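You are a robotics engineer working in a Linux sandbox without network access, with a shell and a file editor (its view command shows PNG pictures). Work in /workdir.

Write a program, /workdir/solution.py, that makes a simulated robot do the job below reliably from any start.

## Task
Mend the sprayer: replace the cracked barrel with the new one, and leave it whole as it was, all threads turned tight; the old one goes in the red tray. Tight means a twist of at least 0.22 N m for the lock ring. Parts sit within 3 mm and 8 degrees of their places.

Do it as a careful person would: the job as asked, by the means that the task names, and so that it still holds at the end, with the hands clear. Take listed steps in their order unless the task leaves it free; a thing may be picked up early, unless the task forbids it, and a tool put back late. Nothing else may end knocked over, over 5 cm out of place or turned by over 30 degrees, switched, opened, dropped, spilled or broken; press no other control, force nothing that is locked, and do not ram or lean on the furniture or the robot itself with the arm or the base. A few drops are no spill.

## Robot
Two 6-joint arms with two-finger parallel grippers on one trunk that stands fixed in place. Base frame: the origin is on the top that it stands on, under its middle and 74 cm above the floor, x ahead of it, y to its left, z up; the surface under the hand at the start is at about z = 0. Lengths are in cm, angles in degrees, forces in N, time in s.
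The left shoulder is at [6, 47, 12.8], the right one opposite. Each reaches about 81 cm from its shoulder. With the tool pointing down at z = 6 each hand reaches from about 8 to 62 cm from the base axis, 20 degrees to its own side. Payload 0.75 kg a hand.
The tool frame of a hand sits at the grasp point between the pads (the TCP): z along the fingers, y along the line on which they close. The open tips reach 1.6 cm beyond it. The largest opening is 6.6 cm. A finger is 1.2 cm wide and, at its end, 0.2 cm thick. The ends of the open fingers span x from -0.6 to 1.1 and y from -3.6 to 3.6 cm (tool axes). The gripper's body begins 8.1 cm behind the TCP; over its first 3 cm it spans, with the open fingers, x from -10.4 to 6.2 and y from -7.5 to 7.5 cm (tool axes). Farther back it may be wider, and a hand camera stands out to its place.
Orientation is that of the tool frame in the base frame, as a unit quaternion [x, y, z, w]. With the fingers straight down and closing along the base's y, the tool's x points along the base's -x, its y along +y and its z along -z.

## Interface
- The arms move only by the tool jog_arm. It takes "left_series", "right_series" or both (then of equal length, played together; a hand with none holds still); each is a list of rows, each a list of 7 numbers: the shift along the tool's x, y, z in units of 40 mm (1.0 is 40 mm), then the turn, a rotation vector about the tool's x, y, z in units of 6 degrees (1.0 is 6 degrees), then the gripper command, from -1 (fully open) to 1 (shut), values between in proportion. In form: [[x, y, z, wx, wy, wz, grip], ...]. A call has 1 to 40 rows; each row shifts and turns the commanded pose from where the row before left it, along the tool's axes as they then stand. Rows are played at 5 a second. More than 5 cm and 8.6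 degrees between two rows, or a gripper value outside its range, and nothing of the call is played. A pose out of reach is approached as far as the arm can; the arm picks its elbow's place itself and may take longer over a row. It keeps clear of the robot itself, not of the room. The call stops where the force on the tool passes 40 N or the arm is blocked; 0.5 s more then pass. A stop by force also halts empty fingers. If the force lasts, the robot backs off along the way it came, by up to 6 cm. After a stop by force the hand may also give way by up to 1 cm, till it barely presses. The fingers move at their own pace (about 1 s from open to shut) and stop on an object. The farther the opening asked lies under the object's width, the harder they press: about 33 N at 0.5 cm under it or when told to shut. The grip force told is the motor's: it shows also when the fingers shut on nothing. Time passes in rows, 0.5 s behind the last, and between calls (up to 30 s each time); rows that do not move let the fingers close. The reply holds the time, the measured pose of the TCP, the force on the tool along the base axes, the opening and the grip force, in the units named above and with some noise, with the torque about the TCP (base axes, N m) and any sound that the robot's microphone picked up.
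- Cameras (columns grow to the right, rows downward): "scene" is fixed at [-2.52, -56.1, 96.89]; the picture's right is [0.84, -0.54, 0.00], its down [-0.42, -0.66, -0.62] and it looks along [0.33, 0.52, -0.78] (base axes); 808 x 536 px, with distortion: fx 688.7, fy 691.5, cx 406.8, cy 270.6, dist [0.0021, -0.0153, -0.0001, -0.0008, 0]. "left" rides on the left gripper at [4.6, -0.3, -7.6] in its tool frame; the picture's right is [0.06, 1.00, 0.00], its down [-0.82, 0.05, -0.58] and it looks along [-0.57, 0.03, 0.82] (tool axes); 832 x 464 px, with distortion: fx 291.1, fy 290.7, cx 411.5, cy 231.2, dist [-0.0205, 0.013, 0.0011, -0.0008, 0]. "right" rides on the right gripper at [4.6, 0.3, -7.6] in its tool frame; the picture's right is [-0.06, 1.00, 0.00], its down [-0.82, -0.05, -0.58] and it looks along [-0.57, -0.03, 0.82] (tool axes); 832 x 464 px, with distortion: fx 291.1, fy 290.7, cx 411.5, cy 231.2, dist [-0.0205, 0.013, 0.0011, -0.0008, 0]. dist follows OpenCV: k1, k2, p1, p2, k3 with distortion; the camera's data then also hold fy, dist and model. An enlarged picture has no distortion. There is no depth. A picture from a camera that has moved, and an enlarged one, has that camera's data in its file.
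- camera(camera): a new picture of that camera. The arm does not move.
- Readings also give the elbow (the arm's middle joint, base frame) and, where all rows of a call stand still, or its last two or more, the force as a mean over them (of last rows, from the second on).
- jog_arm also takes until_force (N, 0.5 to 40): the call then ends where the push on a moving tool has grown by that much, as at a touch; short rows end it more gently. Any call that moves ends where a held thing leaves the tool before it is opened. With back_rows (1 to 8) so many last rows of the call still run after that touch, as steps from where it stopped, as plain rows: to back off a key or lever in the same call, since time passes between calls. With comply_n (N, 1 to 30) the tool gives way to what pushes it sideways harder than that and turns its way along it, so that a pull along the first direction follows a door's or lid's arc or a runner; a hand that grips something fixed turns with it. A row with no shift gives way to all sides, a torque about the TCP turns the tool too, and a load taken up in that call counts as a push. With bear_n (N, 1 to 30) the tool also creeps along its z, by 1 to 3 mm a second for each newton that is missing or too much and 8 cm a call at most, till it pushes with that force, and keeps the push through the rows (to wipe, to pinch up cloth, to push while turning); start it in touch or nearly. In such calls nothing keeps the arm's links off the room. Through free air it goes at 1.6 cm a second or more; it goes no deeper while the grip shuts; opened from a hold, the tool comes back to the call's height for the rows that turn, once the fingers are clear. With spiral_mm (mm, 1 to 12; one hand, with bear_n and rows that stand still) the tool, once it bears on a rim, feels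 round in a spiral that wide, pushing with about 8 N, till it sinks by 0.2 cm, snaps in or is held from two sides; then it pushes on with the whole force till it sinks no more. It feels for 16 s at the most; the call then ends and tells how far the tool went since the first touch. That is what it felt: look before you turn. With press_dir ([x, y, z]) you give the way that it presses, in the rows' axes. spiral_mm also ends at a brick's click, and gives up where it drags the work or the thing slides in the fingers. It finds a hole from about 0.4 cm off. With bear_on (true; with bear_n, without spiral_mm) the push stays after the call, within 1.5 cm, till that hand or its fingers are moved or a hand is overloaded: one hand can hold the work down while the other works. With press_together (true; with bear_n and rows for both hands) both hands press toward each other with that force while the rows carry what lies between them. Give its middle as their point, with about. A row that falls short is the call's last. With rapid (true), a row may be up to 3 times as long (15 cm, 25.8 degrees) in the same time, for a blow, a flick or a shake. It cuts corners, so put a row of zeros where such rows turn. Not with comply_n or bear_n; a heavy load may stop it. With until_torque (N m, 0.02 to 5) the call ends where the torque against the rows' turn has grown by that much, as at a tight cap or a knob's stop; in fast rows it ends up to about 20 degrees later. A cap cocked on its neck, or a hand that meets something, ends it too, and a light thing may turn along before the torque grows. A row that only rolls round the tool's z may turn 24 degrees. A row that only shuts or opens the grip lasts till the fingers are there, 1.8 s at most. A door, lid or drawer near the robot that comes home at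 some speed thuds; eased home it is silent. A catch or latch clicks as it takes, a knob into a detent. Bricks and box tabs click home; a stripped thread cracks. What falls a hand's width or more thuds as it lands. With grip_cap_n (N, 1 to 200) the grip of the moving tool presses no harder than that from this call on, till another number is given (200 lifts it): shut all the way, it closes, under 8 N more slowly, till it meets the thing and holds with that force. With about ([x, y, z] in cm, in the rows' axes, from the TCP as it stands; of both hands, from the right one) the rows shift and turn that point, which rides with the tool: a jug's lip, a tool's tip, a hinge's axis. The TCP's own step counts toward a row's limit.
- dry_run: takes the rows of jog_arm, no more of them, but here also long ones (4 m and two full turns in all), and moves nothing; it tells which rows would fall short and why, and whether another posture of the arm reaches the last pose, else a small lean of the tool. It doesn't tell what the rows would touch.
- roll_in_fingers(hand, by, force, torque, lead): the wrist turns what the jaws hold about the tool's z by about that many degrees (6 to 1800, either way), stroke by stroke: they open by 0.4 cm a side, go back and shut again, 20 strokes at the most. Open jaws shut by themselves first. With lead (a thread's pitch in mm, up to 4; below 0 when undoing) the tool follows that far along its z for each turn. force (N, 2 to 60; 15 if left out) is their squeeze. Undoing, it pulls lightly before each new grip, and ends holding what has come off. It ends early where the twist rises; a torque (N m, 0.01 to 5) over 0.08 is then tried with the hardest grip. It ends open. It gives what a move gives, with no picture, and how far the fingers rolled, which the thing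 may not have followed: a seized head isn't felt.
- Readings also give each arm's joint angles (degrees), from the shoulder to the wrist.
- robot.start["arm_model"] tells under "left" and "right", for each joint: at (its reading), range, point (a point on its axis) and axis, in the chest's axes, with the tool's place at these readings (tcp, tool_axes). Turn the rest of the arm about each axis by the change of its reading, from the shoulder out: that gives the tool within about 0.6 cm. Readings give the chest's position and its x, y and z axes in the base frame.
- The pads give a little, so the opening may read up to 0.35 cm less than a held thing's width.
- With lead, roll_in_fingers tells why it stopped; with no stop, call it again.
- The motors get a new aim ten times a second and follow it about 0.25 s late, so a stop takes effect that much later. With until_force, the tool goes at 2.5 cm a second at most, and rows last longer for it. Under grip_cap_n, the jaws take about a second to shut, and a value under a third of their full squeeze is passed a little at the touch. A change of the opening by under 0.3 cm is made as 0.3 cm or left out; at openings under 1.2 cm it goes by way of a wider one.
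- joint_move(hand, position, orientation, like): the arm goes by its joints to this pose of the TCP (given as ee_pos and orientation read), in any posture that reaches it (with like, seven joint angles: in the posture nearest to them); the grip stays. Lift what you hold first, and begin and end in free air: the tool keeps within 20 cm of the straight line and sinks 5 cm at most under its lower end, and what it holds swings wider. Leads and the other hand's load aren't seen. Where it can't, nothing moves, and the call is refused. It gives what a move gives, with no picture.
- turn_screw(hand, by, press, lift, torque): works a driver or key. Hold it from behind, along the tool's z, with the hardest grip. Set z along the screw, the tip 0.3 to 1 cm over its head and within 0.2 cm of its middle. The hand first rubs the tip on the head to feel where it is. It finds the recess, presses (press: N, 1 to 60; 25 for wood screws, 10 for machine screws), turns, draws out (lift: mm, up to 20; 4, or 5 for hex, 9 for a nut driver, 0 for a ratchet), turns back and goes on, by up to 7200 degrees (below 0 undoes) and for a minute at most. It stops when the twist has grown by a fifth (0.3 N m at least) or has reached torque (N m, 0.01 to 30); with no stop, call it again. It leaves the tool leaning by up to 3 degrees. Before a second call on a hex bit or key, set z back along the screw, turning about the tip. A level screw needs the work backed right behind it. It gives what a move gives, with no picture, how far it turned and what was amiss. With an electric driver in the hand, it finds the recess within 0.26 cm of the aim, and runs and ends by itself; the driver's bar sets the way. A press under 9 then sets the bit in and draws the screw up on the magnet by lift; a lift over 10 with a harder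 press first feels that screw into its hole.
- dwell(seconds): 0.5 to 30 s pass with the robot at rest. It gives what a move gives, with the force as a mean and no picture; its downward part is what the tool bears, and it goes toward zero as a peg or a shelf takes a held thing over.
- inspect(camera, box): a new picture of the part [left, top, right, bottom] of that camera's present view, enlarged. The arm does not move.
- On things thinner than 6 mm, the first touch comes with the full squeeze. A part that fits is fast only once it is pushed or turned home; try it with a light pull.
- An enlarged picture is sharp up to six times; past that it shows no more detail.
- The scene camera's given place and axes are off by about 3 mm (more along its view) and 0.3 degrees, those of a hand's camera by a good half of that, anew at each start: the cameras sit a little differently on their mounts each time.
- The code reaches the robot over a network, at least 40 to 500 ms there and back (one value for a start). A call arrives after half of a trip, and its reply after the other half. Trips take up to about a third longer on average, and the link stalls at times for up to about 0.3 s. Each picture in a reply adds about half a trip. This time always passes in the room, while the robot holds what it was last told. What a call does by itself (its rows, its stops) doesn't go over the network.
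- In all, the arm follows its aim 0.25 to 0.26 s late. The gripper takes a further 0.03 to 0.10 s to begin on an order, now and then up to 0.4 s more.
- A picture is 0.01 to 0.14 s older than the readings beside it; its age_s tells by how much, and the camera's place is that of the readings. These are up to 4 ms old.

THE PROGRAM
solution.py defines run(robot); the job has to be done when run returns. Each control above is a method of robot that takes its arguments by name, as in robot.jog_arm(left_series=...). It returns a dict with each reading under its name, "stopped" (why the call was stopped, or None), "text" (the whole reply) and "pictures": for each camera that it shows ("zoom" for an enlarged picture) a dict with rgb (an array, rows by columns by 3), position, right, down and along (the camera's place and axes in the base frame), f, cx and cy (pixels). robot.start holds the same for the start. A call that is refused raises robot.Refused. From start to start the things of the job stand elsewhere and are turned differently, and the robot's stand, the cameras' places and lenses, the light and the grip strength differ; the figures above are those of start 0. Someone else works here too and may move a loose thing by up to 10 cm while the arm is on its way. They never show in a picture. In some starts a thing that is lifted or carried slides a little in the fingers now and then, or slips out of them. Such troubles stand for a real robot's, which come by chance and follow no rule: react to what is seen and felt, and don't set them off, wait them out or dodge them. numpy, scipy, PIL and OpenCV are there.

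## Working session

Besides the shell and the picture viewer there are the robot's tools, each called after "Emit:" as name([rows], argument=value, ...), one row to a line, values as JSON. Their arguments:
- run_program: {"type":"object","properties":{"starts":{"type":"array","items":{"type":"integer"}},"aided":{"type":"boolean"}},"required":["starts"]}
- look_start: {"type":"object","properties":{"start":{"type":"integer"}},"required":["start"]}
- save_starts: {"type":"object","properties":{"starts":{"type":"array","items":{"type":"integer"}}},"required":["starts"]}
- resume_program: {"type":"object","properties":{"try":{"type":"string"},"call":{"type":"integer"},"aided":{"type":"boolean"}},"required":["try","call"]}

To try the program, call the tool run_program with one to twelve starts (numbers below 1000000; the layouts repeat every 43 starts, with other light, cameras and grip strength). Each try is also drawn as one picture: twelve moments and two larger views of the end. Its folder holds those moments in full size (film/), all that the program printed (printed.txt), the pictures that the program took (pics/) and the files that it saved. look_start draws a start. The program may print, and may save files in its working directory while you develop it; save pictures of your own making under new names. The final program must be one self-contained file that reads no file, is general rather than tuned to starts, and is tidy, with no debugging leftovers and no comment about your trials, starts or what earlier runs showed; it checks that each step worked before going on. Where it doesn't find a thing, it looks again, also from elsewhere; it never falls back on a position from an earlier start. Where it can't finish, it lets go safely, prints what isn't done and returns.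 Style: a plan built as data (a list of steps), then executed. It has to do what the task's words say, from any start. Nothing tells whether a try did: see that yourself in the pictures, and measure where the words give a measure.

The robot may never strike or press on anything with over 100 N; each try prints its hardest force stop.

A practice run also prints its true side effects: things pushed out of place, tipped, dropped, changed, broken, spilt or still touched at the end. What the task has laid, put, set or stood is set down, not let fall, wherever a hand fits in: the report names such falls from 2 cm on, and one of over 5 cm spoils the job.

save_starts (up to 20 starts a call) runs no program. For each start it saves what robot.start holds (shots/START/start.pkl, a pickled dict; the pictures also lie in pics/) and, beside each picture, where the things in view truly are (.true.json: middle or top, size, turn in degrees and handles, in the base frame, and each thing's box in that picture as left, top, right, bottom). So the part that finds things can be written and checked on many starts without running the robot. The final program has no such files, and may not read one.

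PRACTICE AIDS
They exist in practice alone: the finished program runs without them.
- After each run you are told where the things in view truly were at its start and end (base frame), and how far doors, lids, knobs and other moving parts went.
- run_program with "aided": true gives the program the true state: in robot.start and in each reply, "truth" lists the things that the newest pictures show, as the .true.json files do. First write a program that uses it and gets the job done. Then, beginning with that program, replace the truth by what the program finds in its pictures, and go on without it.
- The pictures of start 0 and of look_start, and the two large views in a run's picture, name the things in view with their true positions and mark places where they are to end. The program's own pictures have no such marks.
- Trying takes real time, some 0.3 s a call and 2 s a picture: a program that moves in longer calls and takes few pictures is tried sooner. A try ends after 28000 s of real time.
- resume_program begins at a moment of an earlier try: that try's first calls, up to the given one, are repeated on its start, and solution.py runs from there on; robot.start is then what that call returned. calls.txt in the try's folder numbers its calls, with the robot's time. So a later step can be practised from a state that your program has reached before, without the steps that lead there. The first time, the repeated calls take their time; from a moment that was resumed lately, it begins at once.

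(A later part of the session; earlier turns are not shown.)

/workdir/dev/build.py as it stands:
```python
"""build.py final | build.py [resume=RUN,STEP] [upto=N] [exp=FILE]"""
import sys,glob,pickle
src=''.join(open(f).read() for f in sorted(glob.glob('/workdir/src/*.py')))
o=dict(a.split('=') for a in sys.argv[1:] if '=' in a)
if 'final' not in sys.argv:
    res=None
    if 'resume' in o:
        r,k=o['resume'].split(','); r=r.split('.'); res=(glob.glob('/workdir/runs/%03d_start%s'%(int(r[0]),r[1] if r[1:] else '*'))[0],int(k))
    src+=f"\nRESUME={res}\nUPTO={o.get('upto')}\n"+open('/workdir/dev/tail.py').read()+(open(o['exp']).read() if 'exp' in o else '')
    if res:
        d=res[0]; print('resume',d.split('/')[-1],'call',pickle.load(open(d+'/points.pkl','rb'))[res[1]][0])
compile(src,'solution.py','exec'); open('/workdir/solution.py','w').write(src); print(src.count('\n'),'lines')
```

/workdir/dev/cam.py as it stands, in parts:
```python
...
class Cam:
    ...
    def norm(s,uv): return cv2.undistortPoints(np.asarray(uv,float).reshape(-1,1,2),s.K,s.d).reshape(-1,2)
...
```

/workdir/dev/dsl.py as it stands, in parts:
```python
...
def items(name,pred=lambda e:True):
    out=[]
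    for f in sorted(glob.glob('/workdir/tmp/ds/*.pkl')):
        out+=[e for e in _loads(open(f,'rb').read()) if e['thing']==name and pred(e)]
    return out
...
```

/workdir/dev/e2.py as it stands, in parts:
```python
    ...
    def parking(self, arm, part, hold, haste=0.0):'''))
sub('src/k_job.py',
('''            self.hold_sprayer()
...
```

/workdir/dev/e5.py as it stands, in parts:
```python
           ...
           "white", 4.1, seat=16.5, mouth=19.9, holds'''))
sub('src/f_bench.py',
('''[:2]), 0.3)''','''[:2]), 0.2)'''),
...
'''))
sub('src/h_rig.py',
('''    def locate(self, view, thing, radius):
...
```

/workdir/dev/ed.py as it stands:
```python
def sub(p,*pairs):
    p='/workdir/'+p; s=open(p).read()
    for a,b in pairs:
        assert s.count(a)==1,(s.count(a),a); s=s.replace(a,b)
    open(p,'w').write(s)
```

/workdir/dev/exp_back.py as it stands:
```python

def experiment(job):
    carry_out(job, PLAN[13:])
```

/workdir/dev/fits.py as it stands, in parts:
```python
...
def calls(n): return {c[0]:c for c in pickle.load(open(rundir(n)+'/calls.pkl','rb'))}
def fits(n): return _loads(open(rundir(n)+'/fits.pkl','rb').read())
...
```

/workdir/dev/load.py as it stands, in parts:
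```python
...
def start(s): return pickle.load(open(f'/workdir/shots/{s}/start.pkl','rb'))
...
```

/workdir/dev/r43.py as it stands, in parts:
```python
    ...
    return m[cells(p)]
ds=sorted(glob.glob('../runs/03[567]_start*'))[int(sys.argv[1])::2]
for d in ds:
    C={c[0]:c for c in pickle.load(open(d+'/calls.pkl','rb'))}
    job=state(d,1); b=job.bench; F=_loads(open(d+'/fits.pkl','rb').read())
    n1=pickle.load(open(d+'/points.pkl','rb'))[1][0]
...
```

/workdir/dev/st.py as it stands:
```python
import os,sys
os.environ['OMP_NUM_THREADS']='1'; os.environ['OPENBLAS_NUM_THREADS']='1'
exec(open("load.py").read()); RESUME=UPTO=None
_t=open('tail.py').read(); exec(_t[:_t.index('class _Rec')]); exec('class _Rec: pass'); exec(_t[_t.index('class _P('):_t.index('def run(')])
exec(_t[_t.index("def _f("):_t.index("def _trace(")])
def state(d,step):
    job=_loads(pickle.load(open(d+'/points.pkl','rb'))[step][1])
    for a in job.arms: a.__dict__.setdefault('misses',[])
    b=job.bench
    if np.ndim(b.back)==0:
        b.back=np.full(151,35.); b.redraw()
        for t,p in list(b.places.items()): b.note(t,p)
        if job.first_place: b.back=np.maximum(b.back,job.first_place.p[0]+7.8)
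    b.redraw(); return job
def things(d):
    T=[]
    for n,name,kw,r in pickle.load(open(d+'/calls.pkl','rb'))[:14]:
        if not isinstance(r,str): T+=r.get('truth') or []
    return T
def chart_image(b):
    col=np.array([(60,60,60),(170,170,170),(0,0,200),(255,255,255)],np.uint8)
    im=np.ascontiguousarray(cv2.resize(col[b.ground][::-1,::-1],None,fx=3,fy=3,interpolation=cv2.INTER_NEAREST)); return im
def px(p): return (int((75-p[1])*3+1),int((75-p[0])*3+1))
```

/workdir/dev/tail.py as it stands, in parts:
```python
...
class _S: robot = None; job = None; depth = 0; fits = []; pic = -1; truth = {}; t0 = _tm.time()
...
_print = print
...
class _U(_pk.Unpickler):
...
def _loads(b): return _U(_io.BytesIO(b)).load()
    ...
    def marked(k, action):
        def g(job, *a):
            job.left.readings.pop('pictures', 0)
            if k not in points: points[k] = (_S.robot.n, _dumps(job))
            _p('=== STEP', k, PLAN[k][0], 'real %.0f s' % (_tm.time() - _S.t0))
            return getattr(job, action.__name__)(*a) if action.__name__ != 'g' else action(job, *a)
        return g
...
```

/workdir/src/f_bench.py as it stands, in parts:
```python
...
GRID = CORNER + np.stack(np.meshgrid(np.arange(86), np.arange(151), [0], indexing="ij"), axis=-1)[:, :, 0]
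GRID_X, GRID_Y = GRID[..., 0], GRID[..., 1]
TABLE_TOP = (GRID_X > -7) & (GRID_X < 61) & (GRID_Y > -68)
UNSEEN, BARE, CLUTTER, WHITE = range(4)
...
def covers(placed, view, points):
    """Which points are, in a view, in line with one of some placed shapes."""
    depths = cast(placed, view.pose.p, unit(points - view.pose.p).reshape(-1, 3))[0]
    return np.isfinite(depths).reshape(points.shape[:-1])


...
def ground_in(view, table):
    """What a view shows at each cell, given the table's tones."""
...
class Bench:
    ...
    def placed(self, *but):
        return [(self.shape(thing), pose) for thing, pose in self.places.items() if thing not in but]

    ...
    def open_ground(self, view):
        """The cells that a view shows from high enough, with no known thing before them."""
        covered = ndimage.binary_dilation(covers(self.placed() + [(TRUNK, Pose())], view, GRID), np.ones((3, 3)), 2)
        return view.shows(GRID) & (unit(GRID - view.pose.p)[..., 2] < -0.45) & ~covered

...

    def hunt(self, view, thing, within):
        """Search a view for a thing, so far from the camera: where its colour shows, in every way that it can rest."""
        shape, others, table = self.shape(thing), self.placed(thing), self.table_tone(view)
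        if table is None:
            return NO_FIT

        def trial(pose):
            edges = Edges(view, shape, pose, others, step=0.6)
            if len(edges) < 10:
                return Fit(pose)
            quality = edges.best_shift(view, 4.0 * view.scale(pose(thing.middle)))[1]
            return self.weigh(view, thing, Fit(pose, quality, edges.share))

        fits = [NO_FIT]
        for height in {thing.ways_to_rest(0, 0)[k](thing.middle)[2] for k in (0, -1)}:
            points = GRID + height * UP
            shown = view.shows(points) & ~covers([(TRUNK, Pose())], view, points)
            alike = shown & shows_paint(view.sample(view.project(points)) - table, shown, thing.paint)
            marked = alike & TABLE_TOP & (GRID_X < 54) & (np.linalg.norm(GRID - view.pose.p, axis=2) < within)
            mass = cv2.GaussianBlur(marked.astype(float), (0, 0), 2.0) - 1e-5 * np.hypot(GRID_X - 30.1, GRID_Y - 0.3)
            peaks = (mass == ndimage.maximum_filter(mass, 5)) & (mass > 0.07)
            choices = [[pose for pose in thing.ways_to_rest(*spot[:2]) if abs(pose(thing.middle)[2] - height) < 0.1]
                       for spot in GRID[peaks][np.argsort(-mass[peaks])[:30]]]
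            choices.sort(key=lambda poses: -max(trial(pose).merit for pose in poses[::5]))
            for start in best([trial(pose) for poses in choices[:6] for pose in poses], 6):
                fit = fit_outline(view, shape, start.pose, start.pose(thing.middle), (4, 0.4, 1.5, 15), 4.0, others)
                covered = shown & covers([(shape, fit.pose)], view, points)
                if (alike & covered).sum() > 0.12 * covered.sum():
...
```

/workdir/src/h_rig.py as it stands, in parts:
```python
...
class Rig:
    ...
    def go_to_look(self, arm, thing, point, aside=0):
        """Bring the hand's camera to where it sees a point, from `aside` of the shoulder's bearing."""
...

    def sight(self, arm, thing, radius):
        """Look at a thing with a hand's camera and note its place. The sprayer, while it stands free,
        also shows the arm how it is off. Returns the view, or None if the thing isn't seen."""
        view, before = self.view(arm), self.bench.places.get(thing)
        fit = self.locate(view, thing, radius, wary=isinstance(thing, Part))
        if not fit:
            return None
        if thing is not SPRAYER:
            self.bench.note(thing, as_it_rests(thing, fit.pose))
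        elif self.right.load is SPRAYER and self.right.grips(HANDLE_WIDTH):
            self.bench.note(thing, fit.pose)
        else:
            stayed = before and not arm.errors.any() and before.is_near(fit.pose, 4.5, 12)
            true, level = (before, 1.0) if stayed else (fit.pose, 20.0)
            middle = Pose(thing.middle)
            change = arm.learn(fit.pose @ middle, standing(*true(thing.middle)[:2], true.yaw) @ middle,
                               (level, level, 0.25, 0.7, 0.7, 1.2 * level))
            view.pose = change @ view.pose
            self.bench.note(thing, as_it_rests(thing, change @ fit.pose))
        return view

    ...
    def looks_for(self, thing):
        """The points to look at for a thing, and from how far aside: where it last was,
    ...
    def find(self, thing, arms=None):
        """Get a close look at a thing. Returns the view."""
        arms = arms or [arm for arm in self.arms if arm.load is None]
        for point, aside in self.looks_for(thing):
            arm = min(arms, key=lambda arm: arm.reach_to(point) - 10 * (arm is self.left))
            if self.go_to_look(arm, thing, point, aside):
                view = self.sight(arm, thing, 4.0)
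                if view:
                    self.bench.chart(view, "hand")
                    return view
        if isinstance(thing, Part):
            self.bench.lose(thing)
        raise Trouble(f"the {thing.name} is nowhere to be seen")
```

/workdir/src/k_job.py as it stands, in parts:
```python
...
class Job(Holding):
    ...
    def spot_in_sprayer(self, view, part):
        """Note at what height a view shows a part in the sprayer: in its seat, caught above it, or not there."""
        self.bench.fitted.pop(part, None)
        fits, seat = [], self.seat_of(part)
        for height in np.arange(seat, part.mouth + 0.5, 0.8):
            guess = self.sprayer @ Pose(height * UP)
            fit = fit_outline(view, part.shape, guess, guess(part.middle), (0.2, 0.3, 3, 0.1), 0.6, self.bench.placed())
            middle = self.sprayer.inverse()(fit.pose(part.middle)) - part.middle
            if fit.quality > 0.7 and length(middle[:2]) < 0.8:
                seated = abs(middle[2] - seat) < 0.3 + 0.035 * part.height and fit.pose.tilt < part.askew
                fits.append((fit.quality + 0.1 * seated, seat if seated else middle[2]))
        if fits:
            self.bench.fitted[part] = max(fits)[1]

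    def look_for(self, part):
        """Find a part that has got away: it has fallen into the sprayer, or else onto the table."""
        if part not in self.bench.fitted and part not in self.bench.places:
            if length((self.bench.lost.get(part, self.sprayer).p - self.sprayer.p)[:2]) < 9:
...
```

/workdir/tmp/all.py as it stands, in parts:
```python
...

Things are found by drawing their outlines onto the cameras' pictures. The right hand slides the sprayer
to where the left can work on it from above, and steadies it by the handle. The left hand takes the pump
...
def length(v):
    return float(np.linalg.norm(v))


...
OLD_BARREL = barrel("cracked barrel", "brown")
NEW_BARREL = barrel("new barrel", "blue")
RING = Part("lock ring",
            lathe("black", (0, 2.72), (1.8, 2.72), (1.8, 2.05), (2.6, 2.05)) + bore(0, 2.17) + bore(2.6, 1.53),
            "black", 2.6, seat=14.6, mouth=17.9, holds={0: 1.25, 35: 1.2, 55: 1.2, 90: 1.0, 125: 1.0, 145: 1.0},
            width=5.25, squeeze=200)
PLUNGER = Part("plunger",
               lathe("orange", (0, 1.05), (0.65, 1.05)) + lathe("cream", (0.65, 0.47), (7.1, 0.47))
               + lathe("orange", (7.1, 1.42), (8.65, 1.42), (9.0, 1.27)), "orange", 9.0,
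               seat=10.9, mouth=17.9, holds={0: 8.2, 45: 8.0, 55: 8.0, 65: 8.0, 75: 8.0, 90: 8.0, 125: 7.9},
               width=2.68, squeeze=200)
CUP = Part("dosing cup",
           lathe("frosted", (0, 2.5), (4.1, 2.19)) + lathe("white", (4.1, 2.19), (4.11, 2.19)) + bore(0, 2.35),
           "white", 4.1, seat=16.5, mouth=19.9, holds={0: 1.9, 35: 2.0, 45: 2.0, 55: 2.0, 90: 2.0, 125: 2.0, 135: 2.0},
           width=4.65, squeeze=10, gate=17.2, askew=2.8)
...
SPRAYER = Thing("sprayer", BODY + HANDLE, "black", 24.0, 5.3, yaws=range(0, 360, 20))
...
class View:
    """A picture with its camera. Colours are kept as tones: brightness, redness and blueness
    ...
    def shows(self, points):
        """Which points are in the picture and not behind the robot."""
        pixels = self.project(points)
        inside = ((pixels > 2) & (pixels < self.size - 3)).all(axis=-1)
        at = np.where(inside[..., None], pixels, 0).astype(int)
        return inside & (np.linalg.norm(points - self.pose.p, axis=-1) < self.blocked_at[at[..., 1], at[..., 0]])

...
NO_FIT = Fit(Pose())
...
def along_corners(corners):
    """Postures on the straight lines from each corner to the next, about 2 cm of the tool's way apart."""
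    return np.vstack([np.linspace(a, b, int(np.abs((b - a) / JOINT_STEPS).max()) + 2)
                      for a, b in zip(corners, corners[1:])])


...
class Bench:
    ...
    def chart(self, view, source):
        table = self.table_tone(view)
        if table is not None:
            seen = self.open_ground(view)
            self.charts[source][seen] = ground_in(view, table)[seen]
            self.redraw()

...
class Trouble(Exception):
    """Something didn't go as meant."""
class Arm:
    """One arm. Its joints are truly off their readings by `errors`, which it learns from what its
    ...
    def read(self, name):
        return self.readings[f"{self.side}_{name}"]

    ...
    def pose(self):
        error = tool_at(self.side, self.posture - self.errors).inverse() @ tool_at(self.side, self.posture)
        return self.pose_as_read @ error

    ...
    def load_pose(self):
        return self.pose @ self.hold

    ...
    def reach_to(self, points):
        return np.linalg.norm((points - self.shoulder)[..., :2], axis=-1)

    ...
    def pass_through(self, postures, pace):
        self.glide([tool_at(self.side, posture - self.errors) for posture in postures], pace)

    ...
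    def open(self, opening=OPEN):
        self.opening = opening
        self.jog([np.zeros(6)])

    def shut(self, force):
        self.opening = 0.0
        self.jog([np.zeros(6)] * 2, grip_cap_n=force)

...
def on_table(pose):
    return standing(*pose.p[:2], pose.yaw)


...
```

```bash
cd /workdir/dev; python3 - <<'E'
from ed import sub
sub('src/f_bench.py',('''        fits = [NO_FIT]
        for height in''','''        fits, area = [NO_FIT], TABLE_TOP & (GRID_X < 54) & (np.linalg.norm(GRID - view.pose.p, axis=2) < within)
        if isinstance(thing, Part):  # a leaflet shows parts too, but with no table round them
            area &= ndimage.uniform_filter(1.0 * (self.open_ground(view) & (ground_in(view, table) != BARE)), 13) < 0.68
        for height in'''),
('''            marked = alike & TABLE_TOP & (GRID_X < 54) & (np.linalg.norm(GRID - view.pose.p, axis=2) < within)
            mass = cv2.GaussianBlur(marked.astype(float), (0, 0), 2.0) - 1e-5''','''            mass = cv2.GaussianBlur(1.0 * (alike & area), (0, 0), 2.0) - 1e-5'''))
E
cat > r44.py <<'E'
exec(open('st.py').read())
import glob,inspect
src=open('../src/f_bench.py').read(); a=src.index('    def hunt('); import textwrap
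exec(textwrap.dedent(src[a:]).replace('< 0.68','< 9').replace('def hunt','def hunt_old'))
ds=sorted(glob.glob('../runs/03[567]_start*'))[int(sys.argv[1])::2]
for d in ds:
    C={c[0]:c for c in pickle.load(open(d+'/calls.pkl','rb'))}
    F=_loads(open(d+'/fits.pkl','rb').read()); P=pickle.load(open(d+'/points.pkl','rb')); out=[]
    def view(f):
        side,pic=list(C[f['n']][3]['pictures'].items())[0]
        v=View(dict(pic,rgb=cv2.imdecode(pic['rgb'],1))); v.blocked_at=cv2.imdecode(f['blocked'],0).astype(np.float32); v.blocked_at[v.blocked_at==255]=1e3; v.pose=f['cam']; return side,v
    b=state(d,1).bench; nb=b.places.pop(NEW_BARREL); side,v=view(F[0])
    if v.shows(nb(NEW_BARREL.middle)[None])[0]:
        out.append('nb '+' '.join('%.2f/%.0f'%(r.merit,length((r.pose.p-nb.p)[:2])) for r in (hunt_old(b,v,NEW_BARREL,np.inf),b.hunt(v,NEW_BARREL,np.inf))))
    # a view with the parked parts in it: the look at the tray after the cracked barrel was put in
    b=state(d,8).bench; f=[f for f in F if f['n']<=P[8][0]][-1]; side,v=view(f)
    for part in (CUP,RING,PLUNGER):
        p=b.places.pop(part,None)
        if p is None: continue
        if v.shows(p(part.middle)[None])[0] and not covers(b.placed(),v,p(part.middle)[None])[0]:
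            out.append(part.name[:4]+' '+' '.join('%.2f/%.0f'%(r.merit,length((r.pose(part.middle)-p(part.middle))[:2])) for r in (hunt_old(b,v,part,52),b.hunt(v,part,52))))
        b.places[part]=p
    print(d[8:],'; '.join(out),flush=True)
E
(timeout 560 python3 r44.py 0 > ../tmp/o0.txt 2>&1 &) ; timeout 560 python3 r44.py 1 > ../tmp/o1.txt 2>&1; sleep 8; cat ../tmp/o0.txt ../tmp/o1.txt
```

```text
035_start27 nb 0.91/0 0.91/0; dosi 0.97/0 0.97/0; lock 0.99/0 0.99/0; plun 0.99/1 0.99/1
035_start58 nb 0.96/0 0.96/0; dosi 0.99/0 0.99/0; plun 0.96/0 0.96/0
035_start63 nb 0.81/0 0.82/0; dosi 0.99/0 0.99/0; plun 1.00/0 1.00/0
035_start66 nb 0.98/1 0.98/1; lock 0.93/1 0.93/1; plun 0.78/0 0.78/0
035_start68 nb 0.90/1 0.90/1; dosi 0.99/0 0.99/0; lock 0.99/0 0.99/0
035_start70 nb 1.00/1 1.00/1; dosi 0.98/0 0.98/0; lock 1.00/0 1.00/0
036_start106 nb 0.75/1 0.75/1; dosi 0.99/0 0.99/0
036_start108 nb 0.91/0 0.91/0; dosi 1.00/0 1.00/0; lock 0.91/0 0.91/0; plun 0.96/0 0.96/0
036_start110 nb 1.00/1 1.00/1; plun 0.97/1 0.97/1
036_start112 nb 0.66/1 0.62/2; dosi 1.00/0 1.00/0
036_start114 dosi 0.99/0 0.99/0; plun 0.94/1 0.94/1
036_start116 nb 0.96/1 0.96/1; dosi 1.00/0 1.00/0; plun 0.98/0 0.98/0
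037_start109 nb 1.00/1 1.00/1; plun 0.86/1 0.86/1
037_start160 nb 1.00/0 1.00/0; plun 0.97/0 0.97/0
037_start176 nb 1.00/2 1.00/2; dosi 0.94/0 0.94/0; plun 1.00/0 1.00/0
037_start178 nb 1.00/1 1.00/1; dosi 0.94/0 0.94/0; lock 0.99/1 0.99/1; plun 1.00/1 1.00/1
037_start181 dosi 0.98/0 0.98/0; lock 1.00/0 1.00/0; plun 0.81/1 0.81/1
037_start189 nb 0.65/1 0.65/1; plun 0.97/1 0.97/1
037_start189 s true 0.54; s FALSE dosi m0.79 [47. 11.] 0.46; s FALSE lock m0.65 [46. 24.] 0.12; r true 0.33; r FALSE dosi m0.76 [47. 25.] 0.46; r FALSE lock m0.82 [ 5. 79.] 0.00; r FALSE plun m0.65 [19. 30.] 0.00; l true 0.03; l FALSE dosi m0.72 [47. -5.] 0.46; l FALSE lock m0.74 [ 52. -57.] 0.00; l true 0.00; l FALSE dosi m0.77 [ 49. -21.] 0.00; l FALSE lock m0.79 [58. -1.] 0.01; r true 0.43; r FALSE dosi m0.77 [48. 15.] 0.15; r FALSE lock m0.87 [28. -2.] 0.00
035_start55 nb 0.85/1 0.85/1; dosi 1.00/0 1.00/0; lock 0.77/2 0.77/2; plun 0.98/0 0.98/0
035_start59 nb 0.99/1 0.99/1; dosi 0.99/0 0.99/0; lock 0.97/1 0.97/1; plun 0.96/1 0.96/1
035_start64 nb 1.00/1 1.00/1; dosi 0.98/0 0.98/0
035_start67 nb 0.98/0 0.98/0; plun 0.97/1 0.97/1
035_start69 nb 0.67/6 0.67/6; dosi 1.00/0 1.00/0
035_start73 dosi 1.00/0 1.00/0; plun 0.99/0 0.99/0
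036_start107 nb 1.00/1 1.00/1; dosi 0.93/0 0.93/0; lock 1.00/0 1.00/0
036_start109 nb 1.00/1 1.00/1; plun 0.95/1 0.95/1
036_start111 nb 0.88/0 0.88/0; dosi 0.99/0 0.99/0; lock 1.00/0 1.00/0
036_start113 nb 1.00/1 1.00/1; dosi 0.99/0 0.99/0; lock 1.00/0 1.00/0; plun 0.99/0 0.99/0
036_start115 nb 1.00/0 1.00/0; plun 0.96/1 0.96/1
036_start117 nb 0.93/1 0.93/1; plun 0.99/0 0.99/0
037_start152 nb 0.97/1 0.97/1; dosi 0.92/0 0.92/0; lock 0.99/0 0.99/0
037_start174 nb 0.91/2 0.91/2; dosi 0.99/0 0.99/0; lock 0.94/1 0.94/1; plun 0.99/0 0.99/0
037_start177 nb 0.66/1 0.66/1; dosi 1.00/0 1.00/0; lock 0.99/0 0.99/0; plun 0.97/0 0.97/0
037_start180 nb 0.99/1 0.99/1; dosi 0.91/0 0.91/0
037_start182 nb 0.87/2 0.87/2; dosi 1.00/1 1.00/1; lock 0.98/1 0.98/1; plun 0.97/0 0.97/0
037_start191 nb 1.00/2 1.00/2; dosi 0.99/0 0.99/0; lock 0.97/1 0.97/1
```

```bash
cd /workdir/dev; python3 build.py resume=37.178,14 upto=14 exp=exp_back.py; cat x34.py | head -40
```

```text
resume 037_start178 call 311
2172 lines

def _dry(job, arm, goal):
    step = arm.pose_as_read.inverse() @ goal
    r = job.robot.dry_run(**{arm.side + '_series': [[*map(float, step.p / 4), *map(float, turn_of(step.R) / 6), -1.0]]})
    return r
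def experiment(job):
    arm = job.left; out = []
    job.go_home(arm)
    for b in (-100, 0):
        job.cross(arm, Pose(arm.shoulder * (1, 1, 0) + spin(b) @ (20, 0, 24), pointing(b)))
        for rel in (0, 45, 90, 135):
            for z in (2, 9):
                for r in (20, 17, 15.5, 14, 12, 10):
                    goal = Pose(arm.shoulder * (1, 1, 0) + spin(b) @ (r, 0, z), pointing(b - rel))
                    rep = _dry(job, arm, goal)
                    if not out: print(rep.keys())
                    out.append((b, rel, z, r, rep['text']))
                    print(b, rel, z, r, posture_for('left', goal), rep['text'][:260].replace('\n', ' | '))
```

Emit:
resume_program(try="037_start178", call=311, aided=true)

```text
start 178: the program ran to its end; ended at 888 s after 175 calls; force stops 0; side effects: none; picture: runs/042_start178/film.png
truly, at the start (base frame, cm): hand sprayer middle [22.9, -5.7, 7.9], turned -87.0 degrees; barrel middle [33.7, 0.7, 5.3], turned -129.0 degrees; dosing cup middle [22.9, -5.6, 18.5], turned -87.0 degrees; lock ring middle [22.9, -5.6, 15.9], turned -87.0 degrees; scrap top [28.5, 15.5, 0.4], turned -103.0 degrees; trap funnel middle [27.9, -40.0, 2.2], turned -90.0 degrees; leaflet middle [60.0, -7.8, 13.3], turned -90.0 degrees; red tray middle [28.5, 15.5, 1.2], turned -103.0 degrees; leaflet middle [62.5, 51.0, 69.3], turned -90.0 degrees
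truly, at the end (base frame, cm): hand sprayer middle [24.3, -4.6, 7.9], turned -87.0 degrees; dosing cup middle [24.3, -4.5, 18.5], turned -57.0 degrees; lock ring middle [24.3, -4.4, 15.9], turned -92.0 degrees; cracked barrel middle [28.3, 15.6, 5.7], turned -57.0 degrees; scrap top [28.5, 15.5, 0.4], turned -103.0 degrees; trap bucket middle [34.4, -55.0, 4.3], turned -90.0 degrees; trap funnel middle [27.9, -40.0, 2.2], turned -90.0 degrees; trap roof middle [43.4, -40.0, 0.9], turned -90.0 degrees; lure basket middle [28.9, -72.5, 2.2], turned -90.0 degrees; leaflet middle [61.5, -55.0, 13.3], turned -90.0 degrees
slide the sprayer back and see that it is whole: the dosing cup has come off
slide the sprayer back and see that it is whole: the dosing cup is out of the hands' reach
slide the sprayer back and see that it is whole: the dosing cup is out of the hands' reach
slide the sprayer back and see that it is whole: the dosing cup isn't where it was
slide the sprayer back and see that it is whole: the dosing cup is out of the hands' reach
```

```bash
cd /workdir; grep -v "errors \|settle\|bear L\|open [LR]" runs/042_start178/trace.txt | cut -c1-190 | sed -n 30,150p
```

```text
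334  578.5     travel L <[11.83 18.74 27.  ] y102 t180.0> off [ 0.02  0.14 -0.08] 0.5 q [-79. -13.  96.   1.  97.  -0.]
334  578.5     stand_afresh
336  580.1      locate sprayer m0.91 q0.91 s1.00 [13.8   6.08  7.9 ] y-91.4 t0.2 TRUE [15.0, 6.7, 7.9] y-92 t0
337  582.1      shut R [200] None [14.83 -1.93  9.48] w1.40 F[-1.5 -0.9  0.3] tw0.02 q6 -151.6
338  583.7    travel L <[13.8   6.   24.61] y104 t180.0> off [ 0.07 -0.06 -0.32] 0.8 q [-79.  12.  71.   0.  97.  -3.]
339  583.7    locate sprayer m0.84 q0.84 s0.92 [13.49  5.92  7.85] y-91.8 t0.3 TRUE [15.0, 6.7, 7.9] y-92 t0
339  583.7    spot dosing cup None q0.49 h15.85 t1; q0.36 h17.20 t2; q0.38 h17.76 t6; q0.34 h18.29 t5; q0.33 h18.87 t1; TRUE [31.3, -0.6, 2.3] y53 t95
339  583.7    find dosing cup
340  588.0     travel L <[29. 47. 33.] y180 t180.0> off [ 0.41 -0.09 -0.57] 1.0 q [  0. -20.  92.  -1. 109.   0.]
341  588.0      hunt dosing cup q0.88 s1.00 <[ 55.15 -24.12   2.36] y-37 t89.9> 2.2s
341  588.0     locate dosing cup m0.88 q0.88 s1.00 [ 56.79 -25.35   2.36] y-36.6 t89.9 TRUE [31.3, -0.6, 2.3] y53 t95
342  594.5     travel L <[22.91 10.87 21.  ] y115 t180.0> off [-0.4   0.4  -0.01] 0.8 q [-65.   7.  84.   0.  89.  -0.]
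343  594.5     locate dosing cup m0.72 q0.77 s1.00 [ 60.48 -29.91   2.74] y-16.8 t88.7 TRUE [31.3, -0.6, 2.3] y53 t95
343  594.5   bring dosing cup
343  594.5    take_for dosing cup <bound method Handling.parking of <<run_path>.Job object at 0x7f066f4fe120>>
343  594.5     let_go_of_sprayer
345  599.6     TROUBLE the dosing cup is out of the hands' reach
345  599.6  PRINT slide the sprayer back and see that it is whole: the dosing cup is out of the hands' reach
345  599.6  recover
348  603.4   find sprayer
349  608.3    travel R <[ 29. -47.  33.] y180 t180.0> off [-0.14 -0.23 -0.37] 1.6 q [ -2. -21.  92.   1. 110.  -2.]
350  610.1    travel L <[11.32 17.86 27.  ] y100 t180.0> off [ 0.3  -0.35 -0.19] 0.8 q [-79. -11.  94.   0.  96.  -0.]
351  610.1    locate sprayer m0.95 q0.96 s1.00 [13.74  6.04  7.86] y-91.7 t0.3 TRUE [15.0, 6.7, 7.9] y-92 t0
351  610.1  install dosing cup
351  610.1   look_for dosing cup
351  610.1    find dosing cup
352  614.3     travel L <[29. 47. 33.] y180 t180.0> off [-0.06  0.51 -0.61] 1.6 q [  2. -21.  93.  -1. 110.   2.]
353  616.5     travel R <[ 43.31 -35.3   21.  ] y-163 t180.0> off [-0.29 -0.48  0.03] 0.8 q [17.  6. 86. -0. 89.  0.]
354  616.5      hunt dosing cup q0.91 s0.50 <[ 54.81 -17.73   2.48] y-103 t89.3> 1.7s
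354  616.5     locate dosing cup m0.00 q0.00 s0.00 [0.   0.   2.05] y0.0 t0.0 TRUE [31.3, -0.6, 2.3] y53 t95
355  621.5     travel R <[ 47.19 -42.05  21.  ] y-138 t180.0> off [0.19 0.24 0.29] 0.7 q [  7.  11.  79.  -0.  90. -35.]
356  621.5      hunt dosing cup q0.93 s0.60 <[ 51.89 -16.11   2.42] y159 t91.5> 1.3s
356  621.5     locate dosing cup m0.00 q0.00 s0.00 [0.   0.   2.05] y0.0 t0.0 TRUE [31.3, -0.6, 2.3] y53 t95
357  628.0     travel R <[ 45.31 -20.22  21.  ] y147 t180.0> off [0.1  0.1  0.34] 0.4 q [34. 24. 59. -0. 97. 67.]
358  628.0      hunt dosing cup q0.70 s1.00 <[ 53.05 -23.04   2.43] y-156 t93.1> 2.1s
358  628.0     locate dosing cup m0.71 q0.83 s1.00 [ 54.84 -22.31   2.67] y22.9 t83.2 TRUE [31.3, -0.6, 2.3] y53 t95
358  628.0   bring dosing cup
358  628.0    take_for dosing cup <bound method Handling.parking of <<run_path>.Job object at 0x7f066f4fe120>>
358  628.0     TROUBLE the dosing cup is out of the hands' reach
358  628.0  PRINT slide the sprayer back and see that it is whole: the dosing cup is out of the hands' reach
358  628.0  recover
360  635.0   find sprayer
361  637.9    travel R <[ 29. -47.  33.] y180 t180.0> off [ 0.07 -0.09 -0.19] 0.6 q [ -1. -21.  92.   0. 109.  -0.]
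362  641.1    travel L <[11.48 17.9  27.  ] y101 t180.0> off [ 0.34 -0.01  0.19] 0.7 q [-79. -11.  94.   1.  97.   0.]
363  641.1    locate sprayer m0.96 q0.96 s1.00 [13.71  6.    7.91] y-91.7 t0.2 TRUE [15.0, 6.7, 7.9] y-92 t0
363  641.1  install dosing cup
363  641.1   look_for dosing cup
363  641.1    find dosing cup
364  645.2     travel L <[29. 47. 33.] y180 t180.0> off [ 0.13 -0.14 -0.76] 0.9 q [ -0. -21.  93.  -0. 109.  -0.]
365  647.6     travel R <[ 44.13 -27.72  21.  ] y-153 t180.0> off [-0.19 -0.29  0.1 ] 0.6 q [27. 13. 76. -0. 91.  0.]
366  647.6      hunt dosing cup q0.73 s1.00 <[ 53.04 -17.7    2.08] y-34 t87.8> 2.4s
366  647.6     locate dosing cup m0.72 q0.77 s1.00 [ 55.02 -18.95   2.86] y-22.6 t82.9 TRUE [31.3, -0.6, 2.3] y53 t95
366  647.6   bring dosing cup
366  647.6    take_for dosing cup <bound method Handling.parking of <<run_path>.Job object at 0x7f066f4fe120>>
366  647.6     let_go_of_sprayer
366  647.6     pick_up R dosing cup <[ 56.9  -19.72   2.61] y158 t82.9> <[-0.57  0.    2.58] y180 t125.0>
367  657.7      travel R <[ 51.56 -17.54   9.68] y-22 t152.1> off [0.13 0.14 0.  ] 0.4 q [  42.   32.   74.  -28.   64. -106.]
368  657.7       hunt dosing cup q0.69 s1.00 <[ 54.64 -17.53   2.92] y180 t86.8> 1.7s
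368  657.7      locate dosing cup m0.64 q0.67 s1.00 [ 54.43 -21.34   2.01] y152.6 t86.1 TRUE [31.3, -0.6, 2.3] y53 t95
369  657.7       hunt dosing cup q0.68 s0.90 <[ 52.67 -21.7    0.04] y0 t0.8> 1.7s
369  657.7      locate dosing cup m0.62 q0.62 s0.92 [ 54.32 -21.85   2.48] y-30.6 t91.2 TRUE [31.3, -0.6, 2.3] y53 t95
375  672.8       hunt dosing cup q0.58 s0.46 <[ 50.78 -30.7    2.55] y139 t89.9> 1.1s
375  672.8      locate dosing cup m0.47 q0.48 s1.00 [ 55.07 -20.8    2.54] y-56.3 t91.9 TRUE [31.3, -0.6, 2.3] y53 t95
375  672.8      TROUBLE the dosing cup isn't where it was
375  672.8  PRINT slide the sprayer back and see that it is whole: the dosing cup isn't where it was
375  672.8  recover
378  679.8   find sprayer
379  684.9    travel R <[ 29. -47.  33.] y180 t180.0> off [-0.13 -0.56  0.42] 1.9 q [ -3. -22.  91.   1. 110.  -3.]
380  688.1    travel L <[11.47 17.88 27.  ] y101 t180.0> off [0.14 0.02 0.22] 0.9 q [-80. -11.  94.   1.  98.  -0.]
381  688.1    locate sprayer m0.97 q0.97 s1.00 [13.71  5.96  7.92] y-91.6 t0.1 TRUE [15.0, 6.7, 7.9] y-92 t0
381  688.1  install dosing cup
381  688.1   look_for dosing cup
381  688.1    find dosing cup
382  692.2     travel L <[29. 47. 33.] y180 t180.0> off [ 0.11 -0.08 -1.02] 1.4 q [  0. -21.  93.  -1. 109.   0.]
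383  694.6     travel R <[ 43.68 -27.39  21.  ] y-153 t180.0> off [-0.27 -0.04  0.03] 0.9 q [28. 13. 77. -0. 91.  1.]
384  694.6      hunt dosing cup q0.77 s1.00 <[ 59.22 -20.98   2.54] y156 t86.1> 2.4s
384  694.6     locate dosing cup m0.79 q0.82 s1.00 [ 57.38 -20.13   2.53] y155.3 t83.9 TRUE [31.3, -0.6, 2.3] y53 t95
384  694.6   bring dosing cup
384  694.6    take_for dosing cup <bound method Handling.parking of <<run_path>.Job object at 0x7f066f4fe120>>
384  694.6     TROUBLE the dosing cup is out of the hands' reach
384  694.6  PRINT slide the sprayer back and see that it is whole: the dosing cup is out of the hands' reach
384  694.6  recover
386  699.9   find sprayer
387  702.3    travel R <[ 29. -47.  33.] y180 t180.0> off [ 0.26 -0.01 -0.16] 0.9 q [ -1. -21.  92.   1. 109.  -1.]
388  705.5    travel L <[11.47 17.86 27.  ] y101 t180.0> off [0.07 0.14 0.15] 1.0 q [-80. -12.  95.   1.  97.  -1.]
389  705.5    locate sprayer m0.96 q0.96 s1.00 [13.69  5.94  7.9 ] y-91.6 t0.1 TRUE [15.0, 6.7, 7.9] y-92 t0
389  705.5  install dosing cup
389  705.5   look_for dosing cup
389  705.5    find dosing cup
390  709.6     travel L <[29. 47. 33.] y180 t180.0> off [ 0.15  0.02 -0.71] 1.1 q [  0. -21.  93.  -0. 109.   0.]
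391  712.2     travel R <[ 46.75 -25.69  21.  ] y-152 t180.0> off [-0.29 -0.29 -0.11] 0.6 q [28. 20. 66. -0. 94. -0.]
392  712.2      hunt dosing cup q0.66 s1.00 <[ 55.83 -18.27   2.62] y-56 t90.0> 1.6s
392  712.2     locate dosing cup m0.00 q0.00 s0.00 [0.   0.   2.05] y0.0 t0.0 TRUE [31.3, -0.6, 2.3] y53 t95
393  715.9     travel R <[ 46.75 -25.69  21.  ] y-152 t180.0> off [ 0.09 -0.1  -0.09] 0.4 q [28. 21. 65. -0. 94.  0.]
394  715.9      hunt dosing cup q0.36 s0.34 <[31.32  4.69  4.13] y180 t179.7> 1.6s
394  715.9     locate dosing cup m0.00 q0.00 s0.00 [0.   0.   2.05] y0.0 t0.0 TRUE [31.3, -0.6, 2.3] y53 t95
395  720.3     travel R <[ 46.29 -15.56  21.  ] y158 t180.0> off [0.09 0.18 0.16] 0.3 q [ 38.  35.  41.   0. 104.  60.]
396  720.3      hunt dosing cup q0.74 s1.00 <[ 54.05 -18.57   3.02] y-93 t91.2> 1.9s
396  720.3     locate dosing cup m0.00 q0.00 s0.00 [0.   0.   2.05] y0.0 t0.0 TRUE [31.3, -0.6, 2.3] y53 t95
397  726.6     travel R <[ 29. -47.  33.] y180 t180.0> off [-0.16  0.12 -0.11] 0.7 q [ -0. -21.  92.   1. 109.   0.]
398  726.6      hunt dosing cup q0.86 s1.00 <[31.44 -1.56  2.4 ] y115 t88.6> 2.5s
398  726.6     locate dosing cup m0.71 q0.87 s1.00 [30.79 -0.18  2.26] y-65.9 t92.7 TRUE [31.3, -0.6, 2.3] y53 t95
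399  734.2     travel L <[25.21 10.44 21.  ] y118 t180.0> off [-0.03  0.34 -0.04] 0.9 q [-62.  10.  81.   1.  90.  -0.]
400  734.2     locate dosing cup m0.79 q0.97 s1.00 [29.98 -1.82  2.43] y-66.4 t96.2 TRUE [31.3, -0.6, 2.3] y53 t95
400  734.2   bring dosing cup
400  734.2    take_for dosing cup <bound method Handling.parking of <<run_path>.Job object at 0x7f066f4fe120>>
400  734.2     pick_up L dosing cup <[30.79 -3.69  2.66] y-66 t96.2> <[-0.8  -0.    1.85] y117 t90.0>
401  740.2      travel L <[29.73 -1.23 10.21] y114 t173.8> off [ 0.11 -0.01 -0.1 ] 0.6 q [-64.  35.  62.   0.  77.   3.]
402  740.2      locate dosing cup m0.89 q0.90 s1.00 [29.68 -1.85  2.5 ] y-66.5 t95.4 TRUE [31.3, -0.6, 2.3] y53 t95
405  743.2      locate dosing cup m0.91 q0.92 s1.00 [29.67 -1.8   2.47] y-66.1 t95.1 TRUE [31.3, -0.6, 2.3] y53 t95
408  748.2      shut L [10] None [29.62 -1.84  3.05] w4.50 F[-5.7 11.8 -0.1] tw0.02 q6 1.9
409  750.2    park L
410  755.2     travel L <[25.9  28.83  7.21] y60 t180.0> off [ 0.13 -0.61  0.7 ] 2.0 q [-42.  -9. 130.  -1.  58.  78.]
411  755.2     hold q0.92 s0.92 /1 foot [-2.05 -0.09  0.65] axis [57.3   0.1   0.17] mid [25.96 28.24  7.26] TRUE [26.9, 29.3, 7.2] y-19 t92 h 7.31
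411  755.2     set_down L <[24.98 27.22  2.41] y60 t90.0>
418  768.5      locate dosing cup m0.89 q0.90 s1.00 [26.21 29.19  2.44] y-120.9 t93.1 TRUE [27.1, 30.2, 2.3] y-18 t94
418  768.5    take_for dosing cup <bound method Handling.parking of <<run_path>.Job object at 0x7f066f4fe120>>
418  768.5     pick_up L dosing cup <[25.16 27.44  2.55] y-121 t93.1> <[-0.58 -0.    2.57] y0 t145.0>
419  773.7      travel L <[29.55 34.76  6.69] y59 t121.9> off [ 0.33 -0.16  0.9 ] 1.7 q [  4.  13. 126. -45.  85. 149.]
420  773.7      locate dosing cup m0.77 q0.77 s1.00 [26.23 29.26  2.24] y-121.6 t94.2 TRUE [27.1, 30.2, 2.3] y-18 t94
423  778.1      locate dosing cup m0.86 q0.86 s1.00 [26.29 29.29  2.3 ] y-121.3 t94.2 TRUE [27.1, 30.2, 2.3] y-18 t94
```

```bash
cd /workdir/dev; grep -h -A3 "find \(new barrel\|cracked\|lock\|plunger\|dosing\)" ../runs/03[1567]_start*/trace.txt | grep "locate \(new\|cracked\|lock\|plun\|dosi\)" | awk '{for(i=1;i<=NF;i++) if($i ~ /^q[01]\./) print $4, $i}' | sort | uniq -c | awk '{printf "%s %s x%s; ", $2,$3,$1}'
```

```text
cracked q0.76 x1; cracked q0.79 x2; cracked q0.80 x1; cracked q0.81 x1; cracked q0.82 x1; cracked q0.83 x2; cracked q0.86 x1; cracked q0.87 x3; cracked q0.88 x5; cracked q0.90 x6; cracked q0.91 x9; cracked q0.92 x6; cracked q0.93 x8; cracked q0.94 x8; cracked q0.95 x6; cracked q0.96 x16; cracked q0.97 x5; cracked q0.98 x9; cracked q0.99 x5; cracked q1.00 x1; dosing q0.00 x1; lock q0.93 x1; lock q0.98 x1; new q0.00 x2; new q0.87 x1; new q0.88 x1; new q0.89 x1; new q0.92 x1; new q0.93 x2; new q0.94 x2; new q0.96 x2; new q0.97 x2; new q0.98 x3; new q0.99 x2; new q1.00 x27; 
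```

```bash
cd /workdir/dev; python3 - <<'E'
from ed import sub
sub('src/h_rig.py',('''        """Get a close look at a thing. Returns the view."""
        arms = arms or [arm for arm in self.arms if arm.load is None]
        for point, aside in self.looks_for(thing):
            arm = min(arms, key=lambda arm: arm.reach_to(point) - 10 * (arm is self.left))
            if self.go_to_look(arm, thing, point, aside):
                view = self.sight(arm, thing, 4.0)
                if view:
                    self.bench.chart(view, "hand")
                    return view
''','''        """Get a close look at a thing, and return the view.
        If its place isn't known, only a convincing sight of it counts on the first round."""
        arms = arms or [arm for arm in self.arms if arm.load is None]
        for least in (0,) if thing in self.bench.places else (thing.convincing, 0):
            for point, aside in self.looks_for(thing):
                arm = min(arms, key=lambda arm: arm.reach_to(point) - 10 * (arm is self.left))
                view = self.go_to_look(arm, thing, point, aside) and self.sight(arm, thing, 4.0, least)
                if view:
                    self.bench.chart(view, "hand")
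                    return view
'''),
('''    def sight(self, arm, thing, radius):''','''    def sight(self, arm, thing, radius, least=0):'''),
('''        if not fit:
            return None
        if thing is not SPRAYER:''','''        if not fit or fit.quality < least:
            return None
        if thing is not SPRAYER:'''))
sub('src/k_job.py',('''            self.bench.fitted[part] = max(fits)[1]
''','''            self.bench.fitted[part] = max(fits)[1]
            self.bench.lost.pop(part, None)
        else:
            self.bench.lost.setdefault(part, on_table(self.sprayer))
'''))
E
cat > exp_drop.py <<'E'

# dev only: let a part go in mid-carry, to exercise the recovery
_follow = Arm.follow
_CASES = [(CUP, 1), (PLUNGER, 1), (RING, 1), (OLD_BARREL, 1), (NEW_BARREL, -1), (RING, -1), (PLUNGER, -1), (CUP, -1)]
def _follow2(self, corners, pace):
    if not hasattr(_S, 'case'):
        rng = np.random.default_rng(SEED + int(abs(_S.robot.start['pictures']['scene']['position'][0]) * 1000))
        _S.case, _S.share, _S.dropped = _CASES[rng.integers(len(_CASES))], rng.uniform(0.15, 0.85), False
    part, sense = _S.case
    step = [l for l in _TR if '=== STEP' in l][-1].split('STEP')[1].split()[0]
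    if self.load is part and not _S.dropped and (int(step) >= 8) == (sense < 0):
        _S.dropped = True
        P = along_corners(corners)
        self.pass_through(P[:max(2, int(_S.share * len(P)))], pace)
        self.open(); _print('DROPPED', part.name, 'step', step, self.load_pose.p)
        self.shut(200)
        raise Trouble('dropped')
    return _follow(self, corners, pace)
Arm.follow = _follow2
SEED = 1
E
python3 build.py exp=exp_drop.py
```

```text
2193 lines
```

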